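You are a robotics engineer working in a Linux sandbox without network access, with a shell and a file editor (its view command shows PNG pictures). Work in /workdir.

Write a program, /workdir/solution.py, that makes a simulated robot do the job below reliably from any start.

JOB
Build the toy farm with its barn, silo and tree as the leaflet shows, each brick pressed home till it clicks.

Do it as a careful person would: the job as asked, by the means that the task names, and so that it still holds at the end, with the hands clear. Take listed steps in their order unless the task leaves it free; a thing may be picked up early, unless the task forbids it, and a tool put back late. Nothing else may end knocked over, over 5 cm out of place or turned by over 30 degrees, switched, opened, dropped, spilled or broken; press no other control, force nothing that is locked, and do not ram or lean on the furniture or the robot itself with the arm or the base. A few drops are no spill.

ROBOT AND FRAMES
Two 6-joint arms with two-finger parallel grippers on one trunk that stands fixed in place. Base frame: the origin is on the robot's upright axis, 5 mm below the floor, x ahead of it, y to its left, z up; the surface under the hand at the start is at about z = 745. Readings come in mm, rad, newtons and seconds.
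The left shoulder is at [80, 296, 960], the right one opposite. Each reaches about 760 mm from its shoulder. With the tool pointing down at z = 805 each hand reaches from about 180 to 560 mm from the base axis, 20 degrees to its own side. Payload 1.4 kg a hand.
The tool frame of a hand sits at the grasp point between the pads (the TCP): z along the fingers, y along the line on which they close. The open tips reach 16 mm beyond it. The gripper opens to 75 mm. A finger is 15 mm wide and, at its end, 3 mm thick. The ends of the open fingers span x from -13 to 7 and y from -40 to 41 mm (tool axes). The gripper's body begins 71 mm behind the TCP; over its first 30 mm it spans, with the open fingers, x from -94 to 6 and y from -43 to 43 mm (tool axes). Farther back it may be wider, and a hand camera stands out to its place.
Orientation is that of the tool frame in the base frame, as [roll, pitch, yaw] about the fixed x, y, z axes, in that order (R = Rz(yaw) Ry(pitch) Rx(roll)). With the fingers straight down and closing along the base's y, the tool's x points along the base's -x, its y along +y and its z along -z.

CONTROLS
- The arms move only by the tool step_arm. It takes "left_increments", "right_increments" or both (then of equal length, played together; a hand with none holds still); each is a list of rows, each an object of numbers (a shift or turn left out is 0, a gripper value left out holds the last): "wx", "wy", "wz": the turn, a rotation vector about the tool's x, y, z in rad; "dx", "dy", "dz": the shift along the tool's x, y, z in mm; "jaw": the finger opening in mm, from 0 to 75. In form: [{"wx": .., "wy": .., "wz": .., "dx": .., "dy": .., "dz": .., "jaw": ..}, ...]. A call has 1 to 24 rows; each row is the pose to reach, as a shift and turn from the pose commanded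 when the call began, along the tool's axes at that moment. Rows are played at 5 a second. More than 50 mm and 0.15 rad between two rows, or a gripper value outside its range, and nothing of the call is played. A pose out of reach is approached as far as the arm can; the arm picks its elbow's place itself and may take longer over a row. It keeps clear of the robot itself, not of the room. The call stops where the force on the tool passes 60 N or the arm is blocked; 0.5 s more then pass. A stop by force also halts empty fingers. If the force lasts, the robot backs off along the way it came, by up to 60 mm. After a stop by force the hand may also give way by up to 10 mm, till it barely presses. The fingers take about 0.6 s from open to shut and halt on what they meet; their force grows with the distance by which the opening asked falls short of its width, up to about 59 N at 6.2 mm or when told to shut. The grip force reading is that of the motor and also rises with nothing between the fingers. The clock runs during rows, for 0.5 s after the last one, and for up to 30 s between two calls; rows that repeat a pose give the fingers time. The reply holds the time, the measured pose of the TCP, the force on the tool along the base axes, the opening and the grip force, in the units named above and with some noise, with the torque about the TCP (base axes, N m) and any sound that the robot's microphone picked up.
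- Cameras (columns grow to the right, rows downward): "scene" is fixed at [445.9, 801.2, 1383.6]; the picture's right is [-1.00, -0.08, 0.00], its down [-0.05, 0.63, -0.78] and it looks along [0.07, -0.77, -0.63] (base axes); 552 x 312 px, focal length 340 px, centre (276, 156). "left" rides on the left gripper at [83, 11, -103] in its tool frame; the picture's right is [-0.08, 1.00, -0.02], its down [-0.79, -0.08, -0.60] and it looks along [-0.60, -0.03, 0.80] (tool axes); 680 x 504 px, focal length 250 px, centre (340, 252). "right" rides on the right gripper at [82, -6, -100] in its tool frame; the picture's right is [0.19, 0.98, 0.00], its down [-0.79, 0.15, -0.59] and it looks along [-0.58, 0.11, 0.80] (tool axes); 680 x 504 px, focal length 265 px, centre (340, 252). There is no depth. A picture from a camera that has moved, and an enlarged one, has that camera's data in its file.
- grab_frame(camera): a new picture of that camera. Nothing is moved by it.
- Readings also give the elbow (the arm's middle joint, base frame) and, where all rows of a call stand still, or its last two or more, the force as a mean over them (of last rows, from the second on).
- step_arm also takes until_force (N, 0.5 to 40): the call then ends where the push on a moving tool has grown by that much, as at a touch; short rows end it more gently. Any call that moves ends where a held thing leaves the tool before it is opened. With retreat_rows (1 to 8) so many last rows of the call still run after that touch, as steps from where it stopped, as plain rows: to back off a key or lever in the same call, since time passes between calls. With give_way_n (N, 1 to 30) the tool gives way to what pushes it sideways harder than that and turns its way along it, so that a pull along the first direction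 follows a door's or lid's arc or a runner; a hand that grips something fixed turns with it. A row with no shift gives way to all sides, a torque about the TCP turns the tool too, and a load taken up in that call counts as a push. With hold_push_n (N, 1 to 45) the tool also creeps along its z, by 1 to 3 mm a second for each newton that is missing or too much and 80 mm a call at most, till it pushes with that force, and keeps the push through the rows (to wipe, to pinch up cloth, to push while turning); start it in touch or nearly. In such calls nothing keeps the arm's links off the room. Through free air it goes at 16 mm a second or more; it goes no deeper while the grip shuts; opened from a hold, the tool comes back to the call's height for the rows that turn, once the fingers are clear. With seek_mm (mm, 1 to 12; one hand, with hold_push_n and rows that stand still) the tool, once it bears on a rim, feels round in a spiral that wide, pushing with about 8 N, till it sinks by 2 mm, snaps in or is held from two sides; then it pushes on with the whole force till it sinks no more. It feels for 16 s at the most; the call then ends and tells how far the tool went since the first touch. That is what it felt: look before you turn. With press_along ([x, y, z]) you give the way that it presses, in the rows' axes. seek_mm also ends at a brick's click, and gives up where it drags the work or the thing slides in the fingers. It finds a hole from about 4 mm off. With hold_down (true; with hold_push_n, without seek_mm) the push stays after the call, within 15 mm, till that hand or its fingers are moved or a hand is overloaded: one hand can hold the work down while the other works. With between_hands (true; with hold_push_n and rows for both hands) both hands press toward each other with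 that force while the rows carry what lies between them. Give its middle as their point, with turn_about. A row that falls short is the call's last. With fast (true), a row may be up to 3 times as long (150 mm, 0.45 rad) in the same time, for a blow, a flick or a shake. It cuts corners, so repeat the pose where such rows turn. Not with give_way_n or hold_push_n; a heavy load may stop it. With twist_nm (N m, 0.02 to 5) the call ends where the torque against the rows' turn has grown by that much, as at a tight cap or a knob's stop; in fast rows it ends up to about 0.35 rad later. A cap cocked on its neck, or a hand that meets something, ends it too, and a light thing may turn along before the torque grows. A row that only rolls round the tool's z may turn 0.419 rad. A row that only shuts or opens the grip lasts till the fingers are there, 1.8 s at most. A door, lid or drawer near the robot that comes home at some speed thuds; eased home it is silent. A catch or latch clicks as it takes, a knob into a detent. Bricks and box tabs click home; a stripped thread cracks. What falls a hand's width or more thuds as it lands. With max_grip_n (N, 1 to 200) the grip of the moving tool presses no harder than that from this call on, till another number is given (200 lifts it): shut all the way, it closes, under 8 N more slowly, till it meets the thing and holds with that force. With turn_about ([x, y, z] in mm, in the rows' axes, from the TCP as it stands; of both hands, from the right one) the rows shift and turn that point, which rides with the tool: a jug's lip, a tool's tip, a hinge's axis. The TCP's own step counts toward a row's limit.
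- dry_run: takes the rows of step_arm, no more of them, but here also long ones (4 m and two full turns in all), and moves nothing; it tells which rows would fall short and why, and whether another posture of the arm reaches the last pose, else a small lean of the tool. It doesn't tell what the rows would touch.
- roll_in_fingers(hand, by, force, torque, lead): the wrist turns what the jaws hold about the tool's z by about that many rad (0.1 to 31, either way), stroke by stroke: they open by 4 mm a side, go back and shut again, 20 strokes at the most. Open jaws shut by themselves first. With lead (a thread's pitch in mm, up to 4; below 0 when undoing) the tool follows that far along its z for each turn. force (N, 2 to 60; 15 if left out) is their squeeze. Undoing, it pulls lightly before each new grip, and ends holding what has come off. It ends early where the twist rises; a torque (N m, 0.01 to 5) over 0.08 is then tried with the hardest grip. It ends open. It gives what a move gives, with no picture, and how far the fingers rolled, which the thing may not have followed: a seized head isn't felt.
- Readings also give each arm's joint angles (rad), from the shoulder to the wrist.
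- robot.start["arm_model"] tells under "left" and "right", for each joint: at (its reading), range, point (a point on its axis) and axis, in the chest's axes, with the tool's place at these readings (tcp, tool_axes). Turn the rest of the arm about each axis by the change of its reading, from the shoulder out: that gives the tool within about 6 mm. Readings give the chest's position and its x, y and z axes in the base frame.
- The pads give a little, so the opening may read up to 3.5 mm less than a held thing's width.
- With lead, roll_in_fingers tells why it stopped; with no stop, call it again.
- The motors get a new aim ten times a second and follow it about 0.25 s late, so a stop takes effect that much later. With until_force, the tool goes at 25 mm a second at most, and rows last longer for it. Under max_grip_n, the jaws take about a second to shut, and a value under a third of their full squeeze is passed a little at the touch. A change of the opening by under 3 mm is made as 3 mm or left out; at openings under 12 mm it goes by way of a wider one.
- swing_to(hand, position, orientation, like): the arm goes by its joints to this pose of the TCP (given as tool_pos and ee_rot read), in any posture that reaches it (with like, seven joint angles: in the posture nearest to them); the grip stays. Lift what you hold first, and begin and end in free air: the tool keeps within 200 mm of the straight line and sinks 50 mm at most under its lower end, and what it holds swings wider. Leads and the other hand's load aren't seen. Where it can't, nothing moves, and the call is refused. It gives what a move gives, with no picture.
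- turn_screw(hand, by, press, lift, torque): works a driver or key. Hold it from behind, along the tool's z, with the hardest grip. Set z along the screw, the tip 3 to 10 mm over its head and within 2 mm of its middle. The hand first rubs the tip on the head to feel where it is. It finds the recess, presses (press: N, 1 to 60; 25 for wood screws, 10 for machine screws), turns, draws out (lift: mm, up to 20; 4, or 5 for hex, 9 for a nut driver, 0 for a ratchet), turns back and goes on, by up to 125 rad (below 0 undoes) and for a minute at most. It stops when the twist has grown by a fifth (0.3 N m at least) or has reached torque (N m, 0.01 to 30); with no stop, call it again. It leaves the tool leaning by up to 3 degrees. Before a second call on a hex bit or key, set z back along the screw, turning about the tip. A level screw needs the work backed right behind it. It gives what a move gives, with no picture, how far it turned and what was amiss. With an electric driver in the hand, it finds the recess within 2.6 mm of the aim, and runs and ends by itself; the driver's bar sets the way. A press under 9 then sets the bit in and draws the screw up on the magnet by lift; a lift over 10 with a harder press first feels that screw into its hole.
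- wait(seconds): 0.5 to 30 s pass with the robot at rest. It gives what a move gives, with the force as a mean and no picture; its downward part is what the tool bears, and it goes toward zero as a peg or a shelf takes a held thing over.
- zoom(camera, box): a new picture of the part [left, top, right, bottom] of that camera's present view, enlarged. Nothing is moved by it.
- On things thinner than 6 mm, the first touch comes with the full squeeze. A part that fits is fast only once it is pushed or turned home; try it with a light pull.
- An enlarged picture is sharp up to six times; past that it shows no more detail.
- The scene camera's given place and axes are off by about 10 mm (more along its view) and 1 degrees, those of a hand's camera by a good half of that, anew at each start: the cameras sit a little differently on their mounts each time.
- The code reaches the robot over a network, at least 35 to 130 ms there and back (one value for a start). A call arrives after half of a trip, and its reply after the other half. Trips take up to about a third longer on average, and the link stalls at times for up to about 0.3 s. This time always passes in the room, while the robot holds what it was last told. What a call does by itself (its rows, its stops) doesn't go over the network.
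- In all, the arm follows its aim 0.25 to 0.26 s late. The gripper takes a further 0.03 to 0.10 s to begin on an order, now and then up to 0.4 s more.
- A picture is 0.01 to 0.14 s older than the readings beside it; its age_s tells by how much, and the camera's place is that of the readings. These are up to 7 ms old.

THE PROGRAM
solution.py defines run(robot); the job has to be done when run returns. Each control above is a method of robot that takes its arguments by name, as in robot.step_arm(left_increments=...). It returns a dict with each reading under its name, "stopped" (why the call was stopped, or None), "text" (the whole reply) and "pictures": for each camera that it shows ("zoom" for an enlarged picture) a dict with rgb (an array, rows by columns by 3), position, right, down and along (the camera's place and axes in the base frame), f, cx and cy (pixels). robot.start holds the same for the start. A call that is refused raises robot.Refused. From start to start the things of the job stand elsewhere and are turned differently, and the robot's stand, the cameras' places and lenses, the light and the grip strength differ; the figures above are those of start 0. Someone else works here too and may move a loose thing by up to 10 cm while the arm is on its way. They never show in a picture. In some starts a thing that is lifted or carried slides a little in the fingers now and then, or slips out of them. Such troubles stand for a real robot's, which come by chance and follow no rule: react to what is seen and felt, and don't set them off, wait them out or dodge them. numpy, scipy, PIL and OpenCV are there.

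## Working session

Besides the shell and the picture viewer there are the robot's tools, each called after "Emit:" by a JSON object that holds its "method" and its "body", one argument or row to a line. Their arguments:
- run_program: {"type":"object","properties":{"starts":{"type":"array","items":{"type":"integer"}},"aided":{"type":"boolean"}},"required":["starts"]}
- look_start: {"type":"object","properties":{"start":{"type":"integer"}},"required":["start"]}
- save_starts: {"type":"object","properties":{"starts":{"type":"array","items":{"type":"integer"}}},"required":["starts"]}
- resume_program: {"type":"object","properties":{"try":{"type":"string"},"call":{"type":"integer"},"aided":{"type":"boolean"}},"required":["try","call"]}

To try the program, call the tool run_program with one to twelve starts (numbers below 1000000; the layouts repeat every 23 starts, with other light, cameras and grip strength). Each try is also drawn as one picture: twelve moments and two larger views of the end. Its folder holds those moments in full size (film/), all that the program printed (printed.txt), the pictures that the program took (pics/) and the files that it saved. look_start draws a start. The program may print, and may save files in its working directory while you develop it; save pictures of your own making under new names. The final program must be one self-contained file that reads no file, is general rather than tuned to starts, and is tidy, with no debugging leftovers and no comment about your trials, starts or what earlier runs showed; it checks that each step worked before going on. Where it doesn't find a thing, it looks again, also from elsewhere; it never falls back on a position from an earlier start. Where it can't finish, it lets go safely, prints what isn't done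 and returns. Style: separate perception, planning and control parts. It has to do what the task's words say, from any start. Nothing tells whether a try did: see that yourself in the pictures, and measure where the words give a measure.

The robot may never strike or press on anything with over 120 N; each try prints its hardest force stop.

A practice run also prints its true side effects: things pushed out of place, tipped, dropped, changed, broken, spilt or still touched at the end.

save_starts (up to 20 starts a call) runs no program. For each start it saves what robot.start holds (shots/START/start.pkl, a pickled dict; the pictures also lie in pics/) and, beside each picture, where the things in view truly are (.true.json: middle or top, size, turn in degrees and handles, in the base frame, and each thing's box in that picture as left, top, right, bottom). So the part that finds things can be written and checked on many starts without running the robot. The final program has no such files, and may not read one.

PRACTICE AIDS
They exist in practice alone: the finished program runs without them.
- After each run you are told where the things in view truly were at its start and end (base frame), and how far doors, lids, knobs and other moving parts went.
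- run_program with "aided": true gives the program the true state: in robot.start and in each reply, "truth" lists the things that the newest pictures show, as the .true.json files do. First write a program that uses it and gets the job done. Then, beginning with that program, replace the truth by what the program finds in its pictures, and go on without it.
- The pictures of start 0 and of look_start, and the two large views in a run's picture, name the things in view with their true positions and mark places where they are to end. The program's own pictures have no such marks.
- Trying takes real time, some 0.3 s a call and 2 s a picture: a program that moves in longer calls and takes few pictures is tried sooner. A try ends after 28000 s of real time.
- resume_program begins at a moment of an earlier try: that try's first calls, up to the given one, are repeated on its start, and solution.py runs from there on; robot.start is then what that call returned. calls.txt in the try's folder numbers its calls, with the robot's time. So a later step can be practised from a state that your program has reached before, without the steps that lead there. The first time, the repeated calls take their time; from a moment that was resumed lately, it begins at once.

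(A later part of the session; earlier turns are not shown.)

```bash
cd /workdir && cat src/70_job.py
```

```text
# ======================================================================================
# The job
# ======================================================================================

IN_HAND = np.array([3, 3, 3, 2 * DEG, 2 * DEG, 0.2])
NEAR_TABLE = np.array([20, 20, 2, 0.2 * DEG, 0.2 * DEG, 0.5])
SURVEY_BOXES = [(0, 0, 370, 274), (155, 0, 525, 274), (310, 0, 680, 274)]


def disc(point, radius):
    return point + radius * direction(np.arange(8) * np.pi / 4)


class Builder:
    def __init__(self, robot):
        self.arms = [Arm(robot, side) for side in ("left", "right")]
        self.scene = Scene([arm.calibration for arm in self.arms])
        self.parked, self.in_hand = set(), None

    def park(self, arm):
        if arm not in self.parked:
            side = np.sign(arm.linkage.foot[1])
            rest = hand_pose([290, side * 460, self.scene.table + 170], side * 0.6)
            arm.follow(route(self.scene, arm, rest, FULLY_OPEN), FULLY_OPEN)
            self.parked.add(arm)

    def go(self, arm, grip, opening=None, piece=None):
        """Takes a hand, with the piece it holds, to a grip frame, once the other arm is out of the way."""
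        for other in self.arms:
            if other is not arm:
                self.park(other)
        self.parked.discard(arm)
        load = apply(self.in_hand, piece.shape.skin) if piece else None
        arm.follow(route(self.scene, arm, grip, max(arm.opening, opening or 0), load), opening)

    def go_to_see(self, arm, point, height, turn=0.0, tilt=10 * DEG):
        grip = vantage(self.scene, arm, np.array([*point[:2], self.scene.table]), height, turn, tilt)
        if grip is not None:
            self.go(arm, grip, FULLY_OPEN)
        return grip is not None

    def find_base(self, arm):
        scene = self.scene
        spots = [] if scene.base is None else [scene.base[:2, 3]]
        for spot in spots + [(460, 0), (600, 0), (460, 200), (460, -200), (330, 0)]:
            if self.go_to_see(arm, spot, 270) and any(scene.sight_base(arm, arm.look(box=SURVEY_BOXES[k])) for k in (1, 0, 2)):
                return
        raise Setback("the base plate was not found")

    def calibrate(self, arm):
        scene = self.scene
        for turn in (0, 0.6, -0.6):
            if self.go_to_see(arm, arm.linkage.foot * [0, 0.5, 0] + [430, 0, 0], 270, turn) and arm.find_mount():
                break
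        self.find_base(arm)
        for height, turn, tilt in ((190, -60, 0), (200, 0, 30), (190, 60, 10), (180, 0, 0)):
            if self.go_to_see(arm, scene.base[:3, 3], height, turn * DEG, tilt * DEG):
                scene.sight_base(arm, arm.look(apply(scene.base, BASE.corners)))

    def survey(self, arm, spots):
        side = np.sign(arm.linkage.foot[1])
        for x, y in spots:
            if self.scene.missing() and self.go_to_see(arm, (x, side * y), 290, 0, 5 * DEG):
                for box in SURVEY_BOXES:
                    self.scene.sight_pieces(arm.look(box=box))
        self.scene.mark_ground()

    def approach(self, arm, piece, grip, opening):
        """Goes to a grip frame over a piece and looks. Tells whether the piece still lies as planned."""
        planned = piece.place
        self.go(arm, grip, opening)
        self.scene.sight_pieces(arm.look(disc(piece.middle, piece.shape.radius + 45)))
        gap = pose_gap(planned, piece.place)
        turn = wrap(gap[5], piece.shape.period)
        piece.place = piece.place @ flat_pose(0, 0, 0, turn - gap[5])
        SHOW('  approach', piece in self.scene.pieces, gap[:3], turn / DEG)  #DBG
        return piece in self.scene.pieces and norm(gap[:2]) < 10 and abs(turn) < 8 * DEG

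    def pick(self, arm, piece, grasp):
        shape = piece.shape
        SHOW('PICK', piece.kind, arm.side, piece.middle, 'tilt', grasp.tilt / DEG, 'width', grasp.width)  #DBG
        if not self.approach(arm, piece, raised(piece.place @ grasp.grip, grasp.hover), grasp.opening(FINGER_ROOM)):
            raise Setback(f"the {piece.kind} is not where it was")
        arm.settle(raised(piece.place @ grasp.grip, 22), 4, 5, 2)
        arm.move(raised(piece.place @ grasp.grip, 1.5))
        view = arm.look(apply(piece.place, shape.outline))
        fit = refit(view, MODELS[shape], piece.place, NEAR_TABLE, 6, SMALL_TURNS)
        DBG('fit', kind=piece.kind, place=fit.place, expected=piece.place, stage='low')  #DBG
        SHOW('  low look', fit.outline, fit.studs, TW(pose_gap(piece.place, fit.place)), 'z', fit.place[2, 3] - self.scene.table)  #DBG
        if fit.score > 0.4:
            piece.place = fit.place
        arm.settle(piece.place @ grasp.grip, 1.8, 1.5 if shape.height > PLATE_HEIGHT else 0.8)
        arm.ease(0, 1)
        self.in_hand = inverse(arm.grip) @ piece.place
        self.in_hand[1, 3] = 0
        SHOW('  gripped', arm.opening, TW(self.in_hand @ grasp.grip))  #DBG
        self.check_load(arm, piece, grasp)
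        self.scene.pieces.remove(piece)
        arm.move(raised(arm.grip, 15))

    def check_load(self, arm, piece, grasp):
        if not -3.5 < arm.opening - grasp.width < 1.5:
            raise Setback(f"the {piece.kind} is not between the fingers")

    def sight_load(self, arm, piece, view):
        fit = refit(view, MODELS[piece.shape], arm.grip @ self.in_hand, IN_HAND, 5, SMALL_TURNS)
        DBG('fit', kind=piece.kind, place=fit.place, expected=arm.grip @ self.in_hand, stage='hand')  #DBG
        SHOW('  in hand', fit.outline, fit.studs, TW(inverse(arm.grip) @ fit.place @ inverse(self.in_hand)))  #DBG
        self.in_hand = inverse(arm.grip) @ fit.place
        view.cover(apply(fit.place, piece.shape.outline))

    def let_go(self, arm, opening):
        arm.ease(rows=3)
        arm.ease(opening, 1)

    def put_down(self, arm, piece, grasp, place):
        SHOW('PUT', piece.kind, place[:3, 3])  #DBG
        grip = place @ inverse(self.in_hand)
        self.go(arm, raised(grip, 15), piece=piece)
        self.check_load(arm, piece, grasp)
        arm.push([raised(grip, z) for z in (8, 3, 0, -1, -1)], [0, 0, 1, 2, 2], self.in_hand[:3, 3])
        piece.place = flat_pose(*(arm.grip @ self.in_hand)[:2, 3], self.scene.table, yaw_of(arm.grip @ self.in_hand))
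        SHOW('  put z', (arm.grip @ self.in_hand)[2, 3] - self.scene.table)  #DBG
        self.scene.pieces.append(piece)
        self.let_go(arm, grasp.opening(FINGER_ROOM))
        arm.move(raised(arm.grip, 30))

    def drag(self, arm, piece, first, last):
        SHOW('DRAG', piece.kind, arm.side, piece.middle, last[:3, 3] - first[:3, 3], first[:3, 2])  #DBG
        self.go(arm, raised(first, DRAG_HOVER), 0)
        arm.push([raised(first, z) for z in (14, 7, 2, -2, -3)], [0, 0, 0, 2, 3], np.zeros(3))
        SHOW('  drag contact', TW(pose_gap(first, arm.grip)), arm.force)  #DBG
        shift = last[:3, 3] - first[:3, 3]
        grips = shifted(raised(first, -3), np.linspace(0, shift, int(norm(shift) / 10) + 2))
        arm.push(grips, [3] * len(grips), np.zeros(3))
        SHOW('  drag end', TW(pose_gap(last, arm.grip)), arm.force)  #DBG
        piece.place = shifted(piece.place, (arm.grip[:3, 3] - first[:3, 3]) * [1, 1, 0])
        arm.ease()
        arm.move(raised(arm.grip, DRAG_HOVER))

    def inspect(self, piece):
        arm = min(self.arms, key=lambda arm: norm(piece.middle - arm.linkage.foot))
        if self.go_to_see(arm, piece.middle, 190):
            self.scene.sight_pieces(arm.look(disc(piece.middle, 100)))

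    def shift_base(self, shift):
        scene = self.scene
        goal = shifted(scene.base, shift)
        arm, grip = plan_base_grip(scene, self.arms, shift)
        SHOW('SHIFT BASE', arm.side, shift, TW(grip))  #DBG
        self.go(arm, raised(scene.base @ grip, 20), STUD_GRIP + 4)
        scene.sight_base(arm, arm.look(disc((scene.base @ grip)[:3, 3], 70)))
        arm.settle(raised(scene.base @ grip, 6), 1.0, 1.5)
        arm.push([scene.base @ grip] * 2, [1, 2], np.zeros(3))
        SHOW('  base contact', TW(pose_gap(scene.base @ grip, arm.grip)))  #DBG
        arm._play([arm.aim], 0)
        start = arm.grip
        grips = shifted(start, np.linspace(0, shift, int(norm(shift) / 10) + 2))
        arm.push(list(grips) + [grips[-1]], [1] * (len(grips) + 1), np.zeros(3))
        SHOW('  base end', arm.opening, TW(pose_gap(grips[-1], arm.grip)))  #DBG
        self.let_go(arm, STUD_GRIP + 4)
        scene.surveyor.plate[:2] += (arm.grip - start)[:2, 3]
        scene.surveyor.plate_may_have_moved()
        scene.base = scene.surveyor.base
        arm.move(raised(arm.grip, HOVER))
        if not scene.sight_base(arm, arm.look(apply(scene.base, BASE.corners))):
            self.find_base(arm)
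        SHOW('  base left', TW(pose_gap(scene.base, goal)))  #DBG

    def misfit(self, arm, piece, seat, learn=False, last=None):
        """Looks at the held piece and the plate together; gives the piece's pose in its seat's frame."""
        scene = self.scene
        beneath = apply(scene.base, seat[:3, 3] * [0.75, 0.75, 0])
        view = arm.look(np.vstack([apply(arm.grip @ self.in_hand, piece.shape.outline), disc(beneath, 58)]))
        self.sight_load(arm, piece, view)
        guess = None if last is None else arm.grip @ self.in_hand @ inverse(seat @ last)
        if not scene.sight_base(arm, view, learn, guess):
            raise Setback("the base plate is not where it was")
        return inverse(scene.base @ seat) @ arm.grip @ self.in_hand

    def press_home(self, arm, piece, grasp, step, seat):
        scene = self.scene
        aside = away_from_neighbours(scene, step)

        def grip_at(height, offset=0.0):
            return scene.base @ shifted(seat, UP * height + aside * offset) @ inverse(self.in_hand)

        SHOW('PLACE', step, arm.side, aside)  #DBG
        self.go(arm, grip_at(SEAT_HOVER if norm(aside) else 18, 4), piece=piece)
        self.check_load(arm, piece, grasp)
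        SHOW('  hover', TW(self.misfit(arm, piece, seat, True)))
        if norm(aside):
            arm.settle(grip_at(26, 4), 2.5, 3)
            arm.move(grip_at(8, 4))
        arm.heard = ""
        for attempt in range(8):
            arm.settle(grip_at(7, 0.3), 2.0 + attempt * 0.1, 1.8)
            for _ in range(4):
                off = self.misfit(arm, piece, seat)
                SHOW('  aligned', np.round(TW(off), 2).tolist())  #DBG
                if arm.line_up(grip_at(STUD_HEIGHT), self.in_hand[:3, 3], piece.shape.radius, 0.3):
                    break
            arm.land(grip_at(STUD_HEIGHT), self.in_hand[:3, 3], 7)
            off = self.misfit(arm, piece, seat, last=flat_pose(0, 0, 2))
            SHOW('  touch', piece.kind, np.round(TW(off), 2).tolist(), arm.force)  #DBG
            scene.surveyor.plate_may_have_moved()
            if off[2, 3] < 3.7:
                for force in (12, 18, 24, 30, 38, 46):
                    if "click" in arm.heard:
                        break
                    arm.push([pose(grip_at(0), arm.grip[:3, 3])] * 2, [force - 2, force], self.in_hand[:3, 3])
                off = self.misfit(arm, piece, seat, last=pose())
                SHOW('  press', piece.kind, "click" in arm.heard, np.round(TW(off), 2).tolist(), arm.force)  #DBG
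            if "click" in arm.heard:
                break
            arm.ease(rows=3)
            arm.hop(2.5)
        else:
            raise Setback(f"the {step} did not click")
        self.let_go(arm, grasp.opening(RELEASE_ROOM))
        arm.move(raised(arm.grip, 35))
        scene.add_built(step)

    def bring_nearer(self, piece, onward, keep_clear):
        plan = plan_ferry(self.scene, self.arms, piece, onward, keep_clear)
        if plan:
            arm, grasp, place = plan
            self.pick(arm, piece, grasp)
            self.put_down(arm, piece, grasp, place)
            return
        self.inspect(piece)
        plan = plan_drag(self.scene, self.arms, piece) if piece in self.scene.pieces else None
        if not plan:
            raise Setback(f"the {piece.kind} cannot be reached")
        self.drag(plan[0], piece, *plan[1:])
        self.inspect(piece)

    def build(self, step):
        scene = self.scene
        for _ in range(6):
            pieces = [piece for piece in scene.pieces if piece.kind == step.kind]
            plan = plan_fetch(scene, self.arms, step, pieces)
            if plan:
                piece, arm, grasp, seat = plan
                self.pick(arm, piece, grasp)
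                return self.press_home(arm, piece, grasp, step, seat)
            onward = {key: cost for key, (cost, _) in seatings(scene, self.arms, step).items()}
            self.bring_nearer(min(pieces, key=lambda piece: norm(piece.middle - scene.base[:3, 3])), onward, swept_by_base(scene, 0))

    def prepare(self):
        scene = self.scene
        for arm in self.arms:
            self.calibrate(arm)
            self.survey(arm, [(300, 250), (460, 300), (650, 250)])
        for arm in self.arms[::-1]:
            self.survey(arm, [(320, 40), (560, 40), (620, 450), (380, 500)])
        SHOW('missing', scene.missing(), [(p.kind, np.round(p.lightness, 2).tolist()) for p in scene.pieces if p.shape is ROUND])  #DBG
        shift = plan_base_shift(scene, self.arms)
        for piece in pieces_in_way(scene, shift):
            self.bring_nearer(piece, {}, swept_by_base(scene, shift))
        if norm(shift):
            self.shift_base(shift)


def run(robot):
    builder = Builder(robot)
    builder.prepare()
    fails = 0
    for step in DESIGN[:NSTEPS]:
        while step not in builder.scene.built:
            CHECK(builder)  #DBG
            try:
                builder.build(step)
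            except Setback as setback:
                SHOW('SETBACK', setback)
                fails += 1
                if fails > 3 or 'where it was' not in str(setback) or 'base' in str(setback): raise
```

```bash
cd /workdir && cat src/30_vision.py src/35_find.py
```

```text
# ======================================================================================
# Perception: pictures, and fitting models to their edges
# ======================================================================================


def sample(image, pixels, smooth=cv2.INTER_LINEAR):
    """An image's values at an array of pixel positions; 0 outside of it."""
    flat = pixels.reshape(-1, 2)
    grid = np.resize(flat, (len(flat) // 512 + 1, 512, 2)).astype(np.float32)
    values = cv2.remap(image, grid, None, smooth).reshape(-1, *image.shape[2:])
    return values[:len(flat)].reshape(pixels.shape[:-1] + image.shape[2:])


class View:
    """A picture with its camera's pose, its gradients, and the part that the hand leaves clear."""

    def __init__(self, picture, camera):
        self.camera, self.focal = camera, picture["f"]
        self.centre = np.array([picture["cx"], picture["cy"]]) - 0.5
        self.image = cv2.GaussianBlur(picture["rgb"].astype(np.float32), (0, 0), 0.8)
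        self.across = cv2.Scharr(self.image, -1, 1, 0, scale=1 / 32)
        self.down = cv2.Scharr(self.image, -1, 0, 1, scale=1 / 32)
        self.clear = np.zeros(self.image.shape[:2], np.uint8)
        self.clear[3:-3, 3:-3] = 1

        def total(channels):
            return cv2.transform(channels, np.ones((1, 3)))

        xx, yy, xy = total(self.across ** 2), total(self.down ** 2), total(self.across * self.down)
        grain = np.sqrt(np.percentile((xx + yy)[::4, ::4], 30))
        floor = (0.3 + grain + 0.002 * cv2.blur(total(self.image), (9, 9))) ** 2
        # Two channels for the direction of an edge (at twice its angle), two for the way it gets brighter.
        strength = xx + yy + floor
        root = np.sqrt(2.4 * strength)
        self.field = cv2.merge([(xx - yy) / strength, 2 * xy / strength,
                                total(self.across) / root, total(self.down) / root])

    @property
    def eye(self):
        return self.camera[:3, 3]

    def project(self, points):
        local = apply(inverse(self.camera), points)
        return local[..., :2] / np.maximum(local[..., 2:], 1.0) * self.focal + self.centre

    def on_level(self, pixels, level):
        rays = np.c_[(pixels - self.centre) / self.focal, np.ones(len(pixels))] @ self.camera[:3, :3].T
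        return self.eye + rays * ((level - self.eye[2]) / np.minimum(rays[:, 2:], -0.2))

    def pixels_per_mm(self, point):
        return self.focal / max(apply(inverse(self.camera), point)[2], 30.0)

    def sees(self, points):
        return sample(self.clear, self.project(points), cv2.INTER_NEAREST) > 0

    def cover(self, corners, margin=1.5):
        """Leaves out what lies behind a convex body."""
        outline = cv2.convexHull(self.project(corners).clip(-8000, 8000).round().astype(np.int32))
        cv2.fillConvexPoly(self.clear, outline, 0)
        cv2.polylines(self.clear, [outline], True, 0, max(3, round(2 * margin * self.focal / 140)))

    def cover_hand(self, grip, opening):
        for side in (-1, 1):
            sections = apply(grip, finger_sections(opening, side))
            for lower, upper in zip(sections, sections[1:]):
                self.cover(np.vstack([lower, upper]))
        self.cover(apply(grip, list(itertools.product((-94, 8), (-60, 60), (-62, -130)))))

    def colour_at(self, points):
        return np.median(sample(self.image, self.project(points)), 0)

    def trace(self, edges, place):
        """Those edge samples that are in view, with their pixels and their normals in the picture."""
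        edges = edges[self.sees(apply(place, edges[:, :3]))]
        pixels = self.project(apply(place, edges[:, :3]))
        along = unit(self.project(apply(place, edges[:, :3] + 0.1 * edges[:, 3:6])) - pixels)
        return edges, pixels, np.c_[-along[:, 1], along[:, 0]]

    def agreement(self, edges, pixels, normals, field=None):
        """For each sample, from -1 to 1, how well the picture shows such an edge at the pixels."""
        x, y, sign = normals[:, 0], normals[:, 1], edges[:, 6]
        plain = sign == 0
        wanted = np.c_[(x * x - y * y) * plain, 2 * x * y * plain, x * sign, y * sign].astype(np.float32)
        return np.einsum("...ij,ij->...i", sample(self.field if field is None else field, pixels), wanted)

    def edge_offsets(self, edges, pixels, normals, reach):
        """How far along its normal each sample's edge lies, and whether there is one."""
        steps = np.linspace(-reach, reach, int(np.clip(2 * reach, 4, 14)) * 2 + 1)
        line = pixels[:, None] + normals[:, None] * steps[:, None]
        aside = np.c_[normals[:, 1], -normals[:, 0]][:, None]
        slope = sum(sample(gradient, line + k * aside, cv2.INTER_CUBIC) * normals[:, axis, None, None]
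                    for axis, gradient in enumerate((self.across, self.down)) for k in (-1, 1))
        sign = edges[:, 6:]
        response = np.where(sign == 0, norm(slope), (slope.sum(2) * sign).clip(0) * 0.7) / 2
        before, middle, after = response[:, :-2], response[:, 1:-1], response[:, 2:]
        peaks = (middle > before) & (middle >= after)
        merit = peaks * np.sqrt(middle) * np.exp(-(steps[1:-1] / reach) ** 2)
        best = np.arange(len(edges)), merit.argmax(1)
        fine = (before - after)[best] / np.minimum(2 * (before + after - 2 * middle)[best], -1e-6)
        weight = peaks[best] * middle[best] ** 2 / (middle[best] ** 2 + 2.0)
        return steps[1:-1][best[1]] + fine.clip(-1, 1) * (steps[1] - steps[0]), weight


@dataclass
class Fit:
    """A model's pose in a view, how well its outline and studs agree, and the share of it in view."""
    place: np.ndarray
    outline: float = 0.0
    studs: float = 0.0
    share: float = 0.0

    @property
    def score(self):
        return (self.outline + self.studs) / 2


def edges_from(view, model, place):
    return model.edges_seen(apply(inverse(place), view.eye))


def rate(view, edges, place):
    seen, pixels, normals = view.trace(edges, place)
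    if len(seen) < 12:
        return Fit(place)
    agreement, plain = view.agreement(seen, pixels, normals), seen[:, 6] == 0
    outline, studs = (agreement[part].mean() if part.sum() > 5 else agreement.mean() for part in (plain, ~plain))
    return Fit(place, outline, studs, len(seen) / len(edges))


def slide_to_edges(view, edges, place, reach):
    """Shifts a model across the picture, by up to `reach` mm, to where it agrees best."""
    edges, pixels, normals = view.trace(edges[::len(edges) // 500 * 2 + 1], place)
    if len(edges) < 12:
        return place, 0.0
    scale = view.pixels_per_mm(apply(place, edges[:, :3].mean(0)))
    stride = max(1.0, 0.4 * scale)
    count = int(reach * scale / stride) + 1
    shifts = np.mgrid[-count:count + 1, -count:count + 1].reshape(2, -1).T * stride
    field = view.field if stride < 1.5 else cv2.GaussianBlur(view.field, (0, 0), stride / 2)
    merit = view.agreement(edges, pixels + shifts[:, None], normals, field).mean(1)
    return shifted(place, view.camera[:3, :2] @ shifts[merit.argmax()] / scale), merit.max()


def fit_edges(view, edges, place, spread, reaches=(1.5, 1.0, 0.7, 0.5), expected=None):
    """Moves a model onto the picture's edges. `spread` is how far its pose may be from the expected one."""
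    expected = place if expected is None else expected
    for reach in reaches:
        seen, pixels, normals = view.trace(edges, place)
        if len(seen) < 12:
            return Fit(place)
        points = seen[:, :3]
        scale = view.pixels_per_mm(apply(place, points.mean(0)))
        window = max(reach * scale, 1.0 + 1.5 * reach)
        offsets, weight = view.edge_offsets(seen, pixels, normals, window)
        nudges = np.diag([0.01] * 3 + [1e-4] * 3)
        slopes = np.stack([((view.project(apply(place @ twist_pose(nudge), points)) - pixels) * normals).sum(1)
                           / nudge.sum() for nudge in nudges], 1)
        noise = 0.4 + 0.08 * scale
        firmness = np.diag(1 / np.asarray(spread, float) ** 2)
        pull = -firmness @ pose_twist(inverse(expected) @ place)
        change = np.zeros(6)
        for tolerance in (window, window / 2, window / 3, window / 4):
            trust = weight / (1 + ((offsets - slopes @ change) / tolerance) ** 2) ** 2 / noise ** 2
            change = np.linalg.solve(slopes.T * trust @ slopes + firmness, slopes.T * trust @ offsets + pull)
        place = place @ twist_pose(change)
    return rate(view, edges, place)


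def finger_edges(opening):
    """The outline of the finger ends as the hand's camera sees it."""
    lines = []
    for side in (-1, 1):
        tip, low, high = finger_sections(opening, side)[:3]
        lines += [(tip[1], low[1]), (low[1], high[1]), (tip[0], tip[1]), (tip[0], tip[3]),
                  (tip[3], low[3]), (low[3], high[3])]
    shares = np.linspace(0.1, 0.9, 9)[:, None]
    return np.vstack([np.c_[a + shares * (b - a), np.tile(unit(b - a), (9, 1)), np.zeros(9)] for a, b in lines])


def find_fingers(view, opening):
    """The grip frame in a view whose camera pose is given in the tool's frame."""
    edges, nominal = finger_edges(opening), pose(None, UP * TIP_REACH)
    sight = unit(nominal[:3, 3] - view.eye)
    tries = [slide_to_edges(view, edges, shifted(nominal, sight * depth), 16) for depth in range(-18, 19, 3)]
    start = max(tries, key=lambda result: result[1])[0]
    return fit_edges(view, edges, start, [20] * 3 + [0.4 * DEG] * 3, expected=nominal)


# ======================================================================================
# Perception: finding the pieces and the base plate
# ======================================================================================

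ON_TABLE = np.array([20, 20, 0.7, 0.2 * DEG, 0.2 * DEG, 0.5])
FREE = np.array([20, 20, 20, 0.1, 0.1, 0.5])
SMALL_TURNS = np.array([0, -4, 4]) * DEG
MAP_GRAIN = 0.5


def level_map(view, level):
    """The picture laid out flat at a height: the image, where it is valid, and its corner's place."""
    height, width = view.clear.shape
    border = np.array(list(itertools.product(np.linspace(0, width, 5), np.linspace(0, height, 5))))
    reach = 1.9 * (view.eye[2] - level)
    outline = view.on_level(border, level)[:, :2].clip(view.eye[:2] - reach, view.eye[:2] + reach)
    corner = outline.min(0)
    size = tuple((np.ptp(outline, axis=0) / MAP_GRAIN).astype(int) + 40)
    lens = np.array([[view.focal, 0, view.centre[0]], [0, view.focal, view.centre[1]], [0, 0, 1]])
    warp = lens @ (inverse(view.camera) @ flat_pose(*corner, level))[:3, [0, 1, 3]] * [MAP_GRAIN, MAP_GRAIN, 1]
    flags = cv2.INTER_LINEAR | cv2.WARP_INVERSE_MAP
    image = cv2.warpPerspective(view.image, warp, size, flags=flags, borderMode=cv2.BORDER_REPLICATE)
    return image, cv2.warpPerspective(view.clear, warp, size, flags=flags), corner


def find_studs(view, level, least=0.3):
    """The pixels of the bright rings that the tops of studs at about this height make."""
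    image, valid, corner = level_map(view, level)
    brightness = cv2.GaussianBlur(np.log(cv2.transform(image, np.ones((1, 3))) + 40), (0, 0), 0.6)
    down, across = np.gradient(brightness)
    scale = valid / (np.hypot(down, across) + 0.012)
    y, x = np.mgrid[-13:14, -13:14] * MAP_GRAIN
    r = np.hypot(x, y) + 1e-6
    ring = np.exp(-4 * (r - STUD_BORE) ** 2) / STUD_BORE - np.exp(-4 * (r - STUD_RADIUS) ** 2) / STUD_RADIUS
    ring /= np.abs(ring).sum()
    match = cv2.filter2D(across * scale, -1, ring * x / r) + cv2.filter2D(down * scale, -1, ring * y / r)
    rows, columns = np.nonzero((match > least) & (match == cv2.dilate(match, np.ones((21, 21)))))
    return view.project(np.c_[np.c_[columns, rows] * MAP_GRAIN + corner, np.full(len(rows), level)])


def stud_groups(points, pitches):
    """Splits studs into square lattices, the largest first: members, their cells, and the lattice's yaw."""
    apart = points[None, :, :2] - points[:, None, :2]
    linked = (norm(apart) > pitches[0]) & (norm(apart) < pitches[1])
    angles = np.arctan2(apart[..., 1], apart[..., 0])
    votes = (np.exp(4j * angles) * linked).sum(1)
    groups, free = [], np.ones(len(points), bool)
    for seed in np.argsort(-np.abs(votes)):
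        if not free[seed]:
            continue
        yaw = np.angle(votes[seed] + votes[linked[seed]].sum()) / 4
        cells, queue, free[seed] = {seed: np.zeros(2)}, [seed], False
        for stud in queue:
            for other in np.flatnonzero(linked[stud] & free & (np.abs(wrap(angles[stud] - yaw, np.pi / 2)) < 0.2)):
                cells[other], free[other] = cells[stud] + direction(angles[stud, other] - yaw)[:2].round(), False
                queue.append(other)
        if len(queue) > 1:
            groups.append((queue, np.array(list(cells.values()))))
    return sorted(groups, key=lambda group: -len(group[0]))


def lattice_frame(cells, points):
    """The level frame in which the points lie at their cells."""
    planned, seen = (cells * PITCH) @ [1, 1j], points[:, :2] @ [1, 1j]
    yaw = np.angle(((seen - seen.mean()) * np.conj(planned - planned.mean())).sum())
    origin = seen.mean() - planned.mean() * np.exp(1j * yaw)
    return flat_pose(origin.real, origin.imag, points[0, 2], yaw)


def lattice_places(shape, cells, least):
    """Every pose in a lattice's frame that puts studs of the shape on at least so many of the cells."""
    for yaw in np.arange(0, shape.period - 0.1, np.pi / 2):
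        studs = apply(flat_pose(0, 0, 0, yaw), shape.studs)[:, :2] / PITCH
        span = np.ptp(studs, axis=0).round()
        for first in itertools.product(*(np.arange(cells[:, k].min() - span[k], cells[:, k].max() + 1) for k in (0, 1))):
            count = ((cells >= first) & (cells <= first + span)).all(1).sum()
            if count >= least:
                yield count, flat_pose(*(first - studs.min(0)) * PITCH, -shape.top, yaw)


def colours_of(view, shape, place):
    """The colour of a piece's top, that of its sides, and that of the table around it."""
    around = direction(np.arange(48) * np.pi / 24)
    rim = around / (1 if shape.form == "round" else np.abs(around).max(1)[:, None]) * np.r_[shape.half, 0]
    top = rim * 0.9 + UP * shape.height
    if len(shape.studs):
        top = (shape.studs[:, None] + around * (STUD_RADIUS + STUD_BORE) / 2).reshape(-1, 3)
    sides = rim + UP * (SLOPE_LIP if shape.form == "slope" else shape.height) * 0.6
    sides = sides[~MODELS[shape].hides(sides, apply(inverse(place), view.eye))]
    table = apply(place, np.vstack([around * (shape.radius + gap) for gap in (12, 20, 28)]))
    table = table[view.sees(table)] if view.sees(table).any() else table
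    return [view.colour_at(points) for points in (apply(place, top), apply(place, sides if len(sides) else top), table)]


def tile_places(view, table):
    """Pale patches of a tile's size."""
    image, valid, corner = level_map(view, table + TILE.height)
    blue = cv2.GaussianBlur(np.log(image[::2, ::2, 2] + 10), (0, 0), 0.7)
    pale = blue - cv2.morphologyEx(blue, cv2.MORPH_OPEN, np.ones((45, 45)))
    mask = (pale > 0.2) & (pale > 0.6 * cv2.dilate(pale, np.ones((15, 15)))) & (valid[::2, ::2] > 0)
    mask = cv2.morphologyEx(mask.astype(np.uint8), cv2.MORPH_OPEN, np.ones((5, 5)))
    for patch in cv2.findContours(mask, cv2.RETR_LIST, cv2.CHAIN_APPROX_SIMPLE)[0]:
        middle, size, angle = cv2.minAreaRect(patch)
        size = np.array(size) * 2 * MAP_GRAIN
        if np.abs(np.sort(size) + 1 - 2 * TILE.half).max() < 7:
            yaw = angle * DEG + (size[0] > size[1]) * np.pi / 2
            yield flat_pose(*(np.array(middle) * 2 * MAP_GRAIN + corner), table, yaw)


def convincing(shape, fit):
    return fit.outline > (0.68 if shape is TILE else 0.5) and fit.studs > 0.33


def in_full_view(view, shape, place):
    """Whether a piece is seen from steeply enough and with room around it, so that its form is certain."""
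    away = view.eye - place[:3, 3]
    grown = shape.corners + 4 * np.sign(shape.corners) * [1, 1, 0]
    return norm(away[:2]) + shape.radius < 1.75 * away[2] and view.sees(apply(place, grown)).all()


def find_shapes(view, table):
    """The pieces that stand upright on the table, by their form alone."""
    pixels = find_studs(view, table + WALL.top)
    found = []
    for members, cells in stud_groups(view.on_level(pixels, table + WALL.top), (13.2, 18.5)):
        tries = []
        for shape in (WALL, SQUARE, BEAM, LOFT, SLOPE, ROUND):
            least = max(2, len(shape.studs) / 2, 0.74 * len(cells))
            if least > len(shape.studs):
                continue
            lattice = lattice_frame(cells, view.on_level(pixels[members], table + shape.top))
            for _, seat in lattice_places(shape, cells, least):
                edges = edges_from(view, MODELS[shape], lattice @ seat)
                place, _ = slide_to_edges(view, edges, lattice @ seat, 0.5)
                tries.append((rate(view, edges, place).score, shape, edges, place))
        tries = sorted(tries, key=lambda entry: -entry[0])[:4]
        found += [(shape, fit_edges(view, edges, place, ON_TABLE)) for _, shape, edges, place in tries]
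    found += [(TILE, refit(view, MODELS[TILE], place, ON_TABLE, 4, SMALL_TURNS)) for place in tile_places(view, table)]
    kept = []
    for shape, fit in sorted(found, key=lambda entry: (entry[0] is TILE, -entry[1].score)):
        if convincing(shape, fit) and all(norm(fit.place[:2, 3] - other.place[:2, 3]) > shape.half.min() + rival.half.min() - 4
                                          for rival, other in kept):
            kept.append((shape, fit))
    return kept


def refit(view, model, place, spread, reach, turns=(0,)):
    """Finds a model again within `reach` mm of where it is expected, and turned by about one of the turns."""
    edges = edges_from(view, model, place)
    tries = [slide_to_edges(view, edges, place @ flat_pose(0, 0, 0, turn), reach) for turn in turns]
    start = max(tries, key=lambda result: result[1])[0]
    rough = fit_edges(view, edges, start, spread, (1.5, 1.0), expected=place)
    return fit_edges(view, edges_from(view, model, rough.place), rough.place, spread, (0.7, 0.5), expected=place)


def find_base(view, model, guess):
    """The base plate with what is built on it, or None. The guess gives its level and settles ties."""
    level = guess[2, 3] + BASE.top
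    pixels = find_studs(view, level, 0.36)
    best = None
    for members, cells in stud_groups(view.on_level(pixels, level), (13.8, 18.2))[:2]:
        if len(cells) < 6 or best:
            break
        start = lattice_frame(cells, view.on_level(pixels[members], level))
        spots = np.c_[cells * PITCH, np.zeros(len(cells))]

        def misfit(twist):
            missed = view.project(apply(start @ twist_pose(twist), spots)) - pixels[members]
            return np.r_[missed.ravel(), twist / [50, 50, 15, 0.02, 0.02, 1]]

        lattice = start @ twist_pose(least_squares(misfit, np.zeros(6), loss="soft_l1", x_scale=FREE).x)
        eye = apply(inverse(lattice), view.eye)
        rays = apply(inverse(lattice), view.on_level(pixels, level)) - eye
        cells = (eye - rays * eye[2] / rays[:, 2:])[:, :2] / PITCH
        cells = cells[norm(cells - cells.round()) < 0.1].round()
        if len(cells) < 6:
            continue
        places = sorted(lattice_places(BASE, cells, 0.7 * len(cells)), key=lambda entry: -entry[0])
        tries = []
        for count, seat in places:
            for yaw in (0, np.pi) * int(count >= places[0][0] - 1):
                place = lattice @ seat @ flat_pose(0, 0, 0, yaw)
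                studs = BASE.studs[view.sees(apply(place, BASE.studs))]
                missing = (~model.hides(studs, apply(inverse(place), view.eye), studs=False)).sum() - count
                same_way = abs(wrap(yaw_of(place) - yaw_of(guess))) < np.pi / 2
                favour = same_way * (0.5 + (norm(place[:2, 3] - guess[:2, 3]) < 8))
                tries.append((count - 0.5 * max(missing, 0) + 2 * favour, favour, place))
        tries = sorted(tries, key=lambda entry: -entry[0])[:4]
        fits = []
        for merit, favour, place in tries:
            if merit > tries[0][0] - 4 and (favour or len(model.parts) > 1):
                edges = edges_from(view, model, place)
                fits.append((rate(view, edges, place).score + 0.02 * favour, edges, place))
        if fits:
            fit = fit_edges(view, *max(fits, key=lambda entry: entry[0])[1:], FREE, (0.9, 0.6, 0.5))
            best = fit if fit.studs > 0.45 and fit.outline > 0.2 else None
    return best
```

```bash
cd /workdir && cat src/40_calibration.py src/45_scene.py src/50_control.py
```

```text
# ======================================================================================
# Perception: where the hands truly are
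# ======================================================================================

# What an arm's readings miss, a row each: the pose of its foot, the zeros of its joints,
# their backlash, their sag, and the pose of the hand. First as expected, then its spread.
USUAL_ERRORS = np.array([[0] * 6, [0] * 6, [2.6, 0.7, 0, 0.4, 1.2, 0.8], [0, 5, 5, 10, 9, 0], [0] * 6]) / 1000
ERROR_SPREAD = np.array([[8, 8, 4, 0.014, 0.014, 0], [0.01, 0.012, 0.015, 0.05, 0.05, 0.05], [0.0006] * 6,
                         [0, 0.005, 0.008, 0.006, 0.006, 0], [1, 1, 1.5, 0.007, 0.007, 0.01]])
SIGHTING_NOISE = np.array([0.6] * 3 + [0.003] * 3)


class Calibration:
    """Turns an arm's joint readings into the true grip frame, and back."""

    def __init__(self, linkage):
        self.linkage, self.errors = linkage, USUAL_ERRORS.copy()

    def _foot(self, twist):
        return pose(None, self.linkage.foot) @ twist_pose(twist) @ pose(None, -self.linkage.foot)

    def grip(self, angles, slack=0.0, errors=None):
        """`slack` tells for each joint, from -1 to 1, which way it last turned."""
        foot, zeros, backlash, sag, hand = self.errors if errors is None else errors
        true = angles + zeros - backlash * slack + sag * self.linkage.loads(angles + zeros)
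        return self._foot(foot) @ self.linkage.forward(true) @ twist_pose(hand)

    def angles(self, grips, present=None, slack=None):
        """Readings for grip frames, and the reach to spare. From present angles, backlash is taken up too."""
        foot, zeros, backlash, sag, hand = self.errors
        true, spare = self.linkage.backward(inverse(self._foot(foot)) @ grips @ inverse(twist_pose(hand)))
        angles = true - sag * self.linkage.loads(true) - zeros
        if present is not None:
            wanted = ((angles - present + backlash * slack) / 0.001).clip(-1, 1) ** 3
            angles = angles + backlash * (slack * (1 - np.abs(wanted)) + wanted)
        return angles, spare


class Surveyor:
    """A Kalman filter that learns the arms' errors from sightings of the base plate, which lies level."""

    def __init__(self, calibrations, table):
        self.calibrations = calibrations
        self.plate = np.array([0.0, 0.0, table, 0.0])
        self.covariance = np.diag(np.r_[0, 0, 15, 0, np.tile(ERROR_SPREAD.ravel(), len(calibrations))] ** 2)
        self.plate_may_have_moved()

    @property
    def base(self):
        return flat_pose(*self.plate)

    @property
    def table(self):
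        return self.plate[2]

    def plate_may_have_moved(self):
        self.plate_at_rest = False

    def add(self, calibration, angles, slack, seen):
        """Takes in the plate's pose as seen from the grip frame. Tells whether it could be believed."""
        believed = self.plate_at_rest and self._update(calibration, angles, slack, seen)
        if not believed:
            kept = self.plate.copy(), self.covariance.copy()
            place, loose = calibration.grip(angles, slack) @ seen, [0, 1, 3]
            self.plate[loose] = *place[:2, 3], yaw_of(place)
            self.covariance[loose], self.covariance[:, loose] = 0, 0
            self.covariance[loose, loose] = 1e4, 1e4, 1
            believed = self._update(calibration, angles, slack, seen)
            if not believed:
                self.plate, self.covariance = kept
        self.plate_at_rest |= believed
        return believed

    def _update(self, calibration, angles, slack, seen):
        size = ERROR_SPREAD.size
        own = 4 + self.calibrations.index(calibration) * size + np.arange(size)

        def misfit(state):
            place = calibration.grip(angles, slack, state[own].reshape(-1, 6)) @ seen
            return pose_gap(flat_pose(*state[:4]), place) / SIGHTING_NOISE

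        state = before = np.concatenate([self.plate] + [each.errors.ravel() for each in self.calibrations])
        for _ in range(2):
            missed, slopes = misfit(state), np.zeros((6, len(state)))
            for index in np.r_[:4, own]:
                slopes[:, index] = (misfit(state + 1e-6 * (np.arange(len(state)) == index)) - missed) / 1e-6
            surprise = slopes @ (state - before) - missed
            firmness = np.linalg.inv(slopes @ self.covariance @ slopes.T + np.eye(6))
            gain = self.covariance @ slopes.T @ firmness
            state = before + gain @ surprise
        SHOW('  sighting', surprise @ firmness @ surprise, TW(surprise * SIGHTING_NOISE))  #DBG
        if surprise @ firmness @ surprise > 30:
            return False
        self.covariance = self.covariance - gain @ slopes @ self.covariance
        self.covariance = (self.covariance + self.covariance.T) / 2
        self.plate = state[:4]
        for each, errors in zip(self.calibrations, state[4:].reshape(-1, *ERROR_SPREAD.shape)):
            each.errors = errors
        return True


# ======================================================================================
# Perception: what lies where
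# ======================================================================================

USUAL_TABLE = 745.0
PALE_KINDS = ("white round", "grey round")


@dataclass(eq=False)
class Piece:
    """A loose piece, where it was last seen, and how light it looked against the table each time."""
    kind: str
    place: np.ndarray
    lightness: list

    @property
    def shape(self):
        return SHAPES[self.kind]

    @property
    def middle(self):
        return apply(self.place, UP * self.shape.height / 2)

    def looks_like(self, other):
        return self.kind == other.kind or {self.kind, other.kind} == set(PALE_KINDS)


def name_piece(view, shape, place):
    """The piece that a form and its colour make, or None if the set has no such piece."""
    top, sides, table = (colour + 5 for colour in colours_of(view, shape, place))
    red, green, blue = np.log(top * sides) / 2
    lightness = np.log(top.sum() * sides.sum() ** 2) / 3 - np.log(table.sum())
    warmth, table_warmth = red - blue, np.log(table[0] / table[2])
    if shape is ROUND:
        brown = lightness + 0.1 * table_warmth - warmth < -0.68
        kind = "blue round" if warmth < -0.2 else "brown round" if brown else "white round"
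    elif shape is SQUARE:
        kind = "green brick" if green > red else "yellow brick" if green - blue > red - green else None
    else:
        kind, right = {WALL: ("red brick", red - green > 0.25), BEAM: ("green beam", green > red),
                       SLOPE: ("grey slope", abs(red - green) < 0.4), LOFT: ("white plate", warmth < 0.6),
                       TILE: ("white tile", top.min() > table.min() * 1.2 and warmth < 0.6)}[shape]
        kind = kind if right else None
    DBG('colour', kind=kind, place=place, top=top, sides=sides, table=table, form=(shape.columns, shape.rows, shape.form))  #DBG
    return Piece(kind, place, [lightness]) if kind else None


class Scene:
    """The base plate with what is built on it, and the loose pieces around it."""

    def __init__(self, calibrations):
        self.surveyor = Surveyor(calibrations, USUAL_TABLE)
        self.pieces, self.built, self.farm = [], [], MODELS[BASE]
        self.base, self.ground = None, np.empty((0, 2))

    @property
    def table(self):
        return self.surveyor.table

    @property
    def to_build(self):
        return [step for step in DESIGN if step not in self.built]

    def add_built(self, step):
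        self.built.append(step)
        self.farm = Model(self.farm.parts + [(step.shape, step.seat)])

    def missing(self):
        """The kinds of which fewer pieces are known than are still needed."""
        known, needed = ([thing.kind for thing in things] for things in (self.pieces, self.to_build))
        return {kind for kind in needed if known.count(kind) < needed.count(kind)}

    def sight_base(self, arm, view, learn=True, guess=None):
        """Looks for the base plate in a view, first where it was. Tells whether it was found."""
        fit = None if self.base is None else refit(view, self.farm, self.surveyor.base if guess is None else guess, FREE, 5)
        if fit is None or fit.studs < 0.45 or fit.outline < 0.5:
            SHOW('  base refit weak', fit and (fit.outline, fit.studs, fit.share))  #DBG
            fit = find_base(view, self.farm, self.surveyor.base)
        if fit is None or fit.share < 0.12:
            return False
        DBG('base', place=fit.place, outline=fit.outline, studs=fit.studs, share=fit.share, built=len(self.built))  #DBG
        seen = inverse(arm.grip) @ fit.place
        if learn and not self.surveyor.add(arm.calibration, arm.angles, arm.slack, seen):
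            return False
        view.camera = arm.grip @ arm.mount
        self.base = arm.grip @ seen
        return True

    def sight_pieces(self, view):
        """Brings the list of loose pieces up to date with a view."""
        for shape, seat in self.farm.parts:
            view.cover(apply(self.base @ seat, shape.outline), 0)
        unseen = list(self.pieces)
        for shape, fit in find_shapes(view, self.table):
            found = name_piece(view, shape, fit.place)
            near = [piece for piece in unseen if norm(piece.middle[:2] - fit.place[:2, 3]) < 20]
            same = [piece for piece in near if found and piece.looks_like(found)]
            unseen = [piece for piece in unseen if piece not in near]
            if not found or not in_full_view(view, shape, fit.place):
                continue
            if same:
                same[0].place = fit.place
                same[0].lightness += found.lightness
            else:
                SHOW('  new', found.kind, found.middle, yaw_of(found.place) / DEG, fit.outline, fit.studs, [p.kind for p in near])  #DBG
                self.pieces = [piece for piece in self.pieces if piece not in near] + [found]
        for piece in unseen:
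            if in_full_view(view, piece.shape, piece.place):
                fit = refit(view, MODELS[piece.shape], piece.place, ON_TABLE, 8, SMALL_TURNS)
                if convincing(piece.shape, fit):
                    piece.place = fit.place
                else:
                    SHOW('  gone', piece.kind, piece.middle, fit.outline, fit.studs)  #DBG
                    self.pieces.remove(piece)
        self._tell_pale_rounds_apart()

    def _tell_pale_rounds_apart(self):
        """White and grey differ too little to be told alone, so the darkest of them counts as the grey one."""
        pale = sorted((piece for piece in self.pieces if piece.kind in PALE_KINDS), key=lambda p: np.mean(p.lightness))
        for rank, piece in enumerate(pale):
            piece.kind = "white round" if rank else "grey round"

    def mark_ground(self):
        """Remembers that the table reaches at least as far as the things that lie on it."""
        feet = [apply(piece.place, piece.shape.corners) for piece in self.pieces] + [apply(self.base, BASE.corners)]
        points = np.vstack([self.ground] + [foot[:, :2] for foot in feet])
        self.ground = points[ConvexHull(points).vertices]

    def clearance(self, points, margins, ignore=()):
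        """By how much the points keep more than their margins from the farm and the loose pieces, up to 20 mm."""
        least = 20.0
        things = [(MODELS[piece.shape], piece.place, 2.0) for piece in self.pieces if piece not in ignore]
        if self.base is not None and BASE not in ignore:
            things.append((self.farm, self.base, 0.0))
        for model, place, doubt in things:
            local = apply(inverse(place), points)
            near = np.maximum(model.low - local, local - model.high).max(1) - margins - doubt < least
            if near.any():
                least = min(least, (model.distance(local[near]) - margins[near]).min() - doubt)
        return least


# ======================================================================================
# Control
# ======================================================================================

JOINT_STIFFNESS = np.array([80e3, 80e3, 80e3, 10e3, 10e3, 10e3])
JOINT_FRICTION = np.array([4.5, 17, 6.5, 6.5, 6, 7]) / 1000
FINE_JOINTS = [1, 3, 4, 5]
SHOULDER = np.eye(6)[1]
WRIST_LEVERS = np.array([0, 0, 0, 260, 195])
READING_NOISE = np.array([0.15] * 3 + [1.5e-3] * 3 + [0.7e-3] * 6)
TO_TOOL = pose(None, -UP * TIP_REACH)
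ROW_SHIFT, ROW_TURN, CALL_ROWS = 48.0, 0.145, 24
FULLY_OPEN = 75.0


class Setback(Exception):
    """A step did not work, but may be tried again."""


class Arm:
    """One arm with its hand and camera.

    The joints are springs with friction, so each is sent past its goal by the friction that
    the readings have shown, and by the bend that a wanted force needs.
    """

    def __init__(self, robot, side):
        self.robot, self.side = robot, side
        self.linkage = Linkage(robot.start, side)
        self.calibration = Calibration(self.linkage)
        self.friction, self.droop, self.slack = JOINT_FRICTION.copy(), np.zeros(6), np.zeros(6)
        self.angles, self.heard = None, ""
        self._read(robot.start)
        self.lens = robot.start["pictures"][side]
        camera = pose(np.stack([self.lens[axis] for axis in ("right", "down", "along")], 1), self.lens["position"])
        self.mount = twist_pose(pose_twist(inverse(self.linkage.forward(self.angles)) @ camera))
        self.relax()

    @property
    def grip(self):
        return self.calibration.grip(self.angles, self.slack)

    def _read(self, reply):
        def reading(name):
            return np.array(reply[f"{self.side}_{name}"], float)

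        coarse = reading("joint angles")[JOINTS]
        grip = pose(Rotation.from_euler("xyz", reading("ee_rot")).as_matrix(), reading("tool_pos")) @ inverse(TO_TOOL)
        levers = np.vstack([self.linkage.levers(coarse), np.eye(6)]) / READING_NOISE[:, None]
        missed = np.r_[pose_gap(self.linkage.forward(coarse), grip), np.zeros(6)] / READING_NOISE
        angles = coarse + np.linalg.lstsq(levers, missed, rcond=None)[0]
        if self.angles is not None:
            self.slack = (self.slack + (angles - self.angles) / 0.002).clip(-1, 1)
        self.angles, self.opening, self.force = angles, float(reading("opening")), reading("ft_force")
        self.heard += reply["text"].lower()

    def relax(self):
        """Makes the pose in which the arm stands its commanded pose."""
        self.aim = self.angles + self.droop
        tool = self.linkage.forward(self.aim) @ TO_TOOL
        self._read(self.robot.swing_to(hand=self.side, position=tool[:3, 3].tolist(),
                                       orientation=Rotation.from_matrix(tool[:3, :3]).as_euler("xyz").tolist()))

    def _in_rows(self, start, end):
        """The way between two sets of angles, in steps that each fit into a row."""
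        for count in itertools.count(2):
            path = np.linspace(start, end, count)
            tools = self.linkage.forward(path) @ TO_TOOL
            gaps = np.array([pose_gap(*pair) for pair in zip(tools, tools[1:])])
            if norm(gaps[:, :3]).max() < ROW_SHIFT and norm(gaps[:, 3:]).max() < ROW_TURN:
                return list(path[1:])

    def _play(self, aims, jaw=None):
        """Sends the joints through a list of commanded angles."""
        path = [self.aim]
        for aim in self.linkage.within_limits(aims):
            path += self._in_rows(path[-1], aim)
        for first in range(0, len(path) - 1, CALL_ROWS):
            part = np.array(path[first:first + CALL_ROWS + 1])
            origin, *tools = self.linkage.forward(part) @ TO_TOOL
            rows = [dict(zip(("dx", "dy", "dz", "wx", "wy", "wz"), pose_twist(inverse(origin) @ tool).tolist()))
                    for tool in tools]
            if jaw is not None:
                rows[0]["jaw"] = float(jaw)
            reply = self.robot.step_arm(**{f"{self.side}_increments": rows})
            self._read(reply)
            self.aim = part[-1]
            if reply["stopped"] or "out of reach" in reply["text"]:
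                self.relax()
                raise Setback(f"the {self.side} arm did not get there: {reply['stopped'] or 'out of reach'}")

    def follow(self, path, jaw=None, decided=False):
        """Moves through joint angles in free air, and learns from how the joints come to rest."""
        steps = np.diff(np.vstack([self.angles, path]), axis=0)
        senses = np.sign(steps) if decided else (steps / 0.002).clip(-1, 1)
        before = self.angles
        self._play(path + self.droop + self.friction * senses, jaw)
        sense = senses[-1]
        telling = (np.abs(sense) == 1) & ((self.angles - before) * sense > 0.002)
        surprise = telling * (self.aim - self.angles - self.droop - self.friction * sense).clip(-0.008, 0.008)
        self.droop = self.droop + 0.25 * surprise
        self.friction = (self.friction + 0.12 * surprise * sense).clip(0.5 * JOINT_FRICTION, 2 * JOINT_FRICTION)

    def line_to(self, grip, stride=15.0):
        """Joint angles along the straight way to a grip frame, slowing toward its end."""
        start = self.grip
        gap = pose_gap(start, grip)
        count = int(max(norm(gap[:3]) / stride, norm(gap[3:]) / 0.1)) + 1
        shares = 1 - np.linspace(1, 0, count + 1)[1:] ** 1.4
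        grips = [pose(rotation(gap[3:] * share) @ start[:3, :3], start[:3, 3] + gap[:3] * share) for share in shares]
        return self.calibration.angles(np.array(grips), self.angles, self.slack)[0]

    def move(self, grip, jaw=None):
        self.follow(self.line_to(grip), jaw)

    def settle(self, grip, level, upright, tries=6):
        """Moves until the readings are within so many mm of a grip frame, sideways and in height."""
        for _ in range(tries):
            gap = pose_gap(self.grip, grip)
            SHOW('    settle', TW(gap), self.friction * 1000, self.droop * 1000)  #DBG
            if norm(gap[:2]) < level and abs(gap[2]) < upright and norm(gap[3:]) < level * DEG:
                break
            self.move(grip)

    def _to_land(self, grip, point):
        """The turns of the shoulder and the wrist alone that bring a point of the hand, and its heading, to a grip frame."""
        levers = self.linkage.levers(self.angles + self.calibration.errors[1])
        here = apply(self.grip, point)
        effects = np.c_[levers[:3].T + np.cross(levers[3:].T, here - self.grip[:3, 3]), levers[5]]
        turns = np.zeros(6)
        turns[FINE_JOINTS] = np.linalg.solve(effects[FINE_JOINTS].T, np.r_[apply(grip, point) - here, pose_gap(self.grip, grip)[5]])
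        return turns

    def line_up(self, grip, point, radius, within, tries=12):
        """Trims the wrist till the shoulder alone can land a load of some radius. Tells whether it already could.

        A joint that is left alone is held by its friction, so this is finer than any move of the whole arm.
        """
        for count in range(tries):
            turns = self._to_land(grip, point)
            amiss = np.abs(turns) * np.r_[WRIST_LEVERS, radius] > within
            SHOW('    line up', np.round(turns * np.r_[0, 400, WRIST_LEVERS[2:], radius], 2).tolist(), self.angles * 1000 % 100, self.friction * 1000, self.droop * 1000)  #DBG
            if not amiss.any():
                break
            self.follow([self.angles + turns * amiss], decided=True)
        return count == 0

    def land(self, grip, point, force):
        """Lowers the hand by the shoulder alone onto what lies at a grip frame, and leans on it lightly."""
        turns = [self._to_land(raised(grip, -depth), point) * SHOULDER for depth in (2.5, 4, 4, 4, 4)]
        bend = self.bend(self.angles, apply(self.grip, point), force)
        self._play([self.angles + self.droop + turn + self.friction * np.sign(turn) + bend * share
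                    for turn, share in zip(turns, (0, 0, 0.4, 1, 1))])

    def hop(self, height):
        """Lifts the hand a little by the shoulder alone."""
        self.follow([self.angles + self._to_land(raised(self.grip, height), np.zeros(3)) * SHOULDER])

    def bend(self, angles, point, force):
        """How far the commands must lie beyond the angles for the hand to press down at a point."""
        arm = point - self.calibration.grip(angles)[:3, 3]
        levers = self.linkage.levers(angles + self.calibration.errors[1])
        return levers.T @ np.r_[-UP * force, np.cross(arm, -UP * force)] / JOINT_STIFFNESS

    def push(self, grips, forces, point):
        """Goes through grip frames and presses down with a force in each, at a point of the grip frame."""
        path = self.calibration.angles(np.array(grips), self.angles, self.slack)[0]
        senses = (np.diff(np.vstack([self.angles, path]), axis=0) / 0.002).clip(-1, 1)
        bends = [self.bend(angles, apply(grip, point), force) for angles, grip, force in zip(path, grips, forces)]
        self._play(path + self.droop + self.friction * senses + bends)

    def ease(self, jaw=None, rows=2):
        """Takes all push off the joints, then sets the fingers."""
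        self._play(np.linspace(self.aim, self.angles + self.droop, rows + 1)[1:], jaw)

    def frame_around(self, points, border=14):
        """The part of the camera's picture that holds the points."""
        local = apply(inverse(self.grip @ self.mount), points)
        size = np.array(self.lens["rgb"].shape[1::-1])
        pixels = local[:, :2] / local[:, 2:].clip(20) * self.lens["f"] + [self.lens["cx"], self.lens["cy"]]
        low, high = (pixels.min(0) - border).clip(0, size), (pixels.max(0) + border).clip(0, size)
        half = size / 2 * np.clip(((high - low) / size).max(), 0.27, 0.8)
        middle = ((low + high) / 2).clip(half, size - half)
        return np.r_[middle - half, middle + half]

    def take_picture(self, box):
        picture = self.robot.zoom(camera=self.side, box=[float(edge) for edge in box])["pictures"]["zoom"]
        DBG('pic', side=self.side, pic=picture, q=self.angles, slack=self.slack, camera=self.grip @ self.mount, grip=self.grip, opening=self.opening)  #DBG
        return View(picture, self.grip @ self.mount)

    def look(self, points=None, box=None):
        view = self.take_picture(self.frame_around(points) if box is None else box)
        view.cover_hand(self.grip, self.opening)
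        return view

    def find_mount(self):
        """Works out from the sight of the open fingers where the camera really sits on the hand."""
        self.ease(FULLY_OPEN, 1)
        view = self.take_picture(self.frame_around(apply(self.grip, [[0, -75, -8], [0, 75, -8]])))
        view.camera = inverse(TO_TOOL) @ self.mount
        fit = find_fingers(view, self.opening)
        if fit.outline > 0.55:
            self.mount = inverse(fit.place) @ view.camera
        DBG('mount', side=self.side, fit=fit.outline, place=fit.place, mount=self.mount)  #DBG
        return fit.outline > 0.55
```

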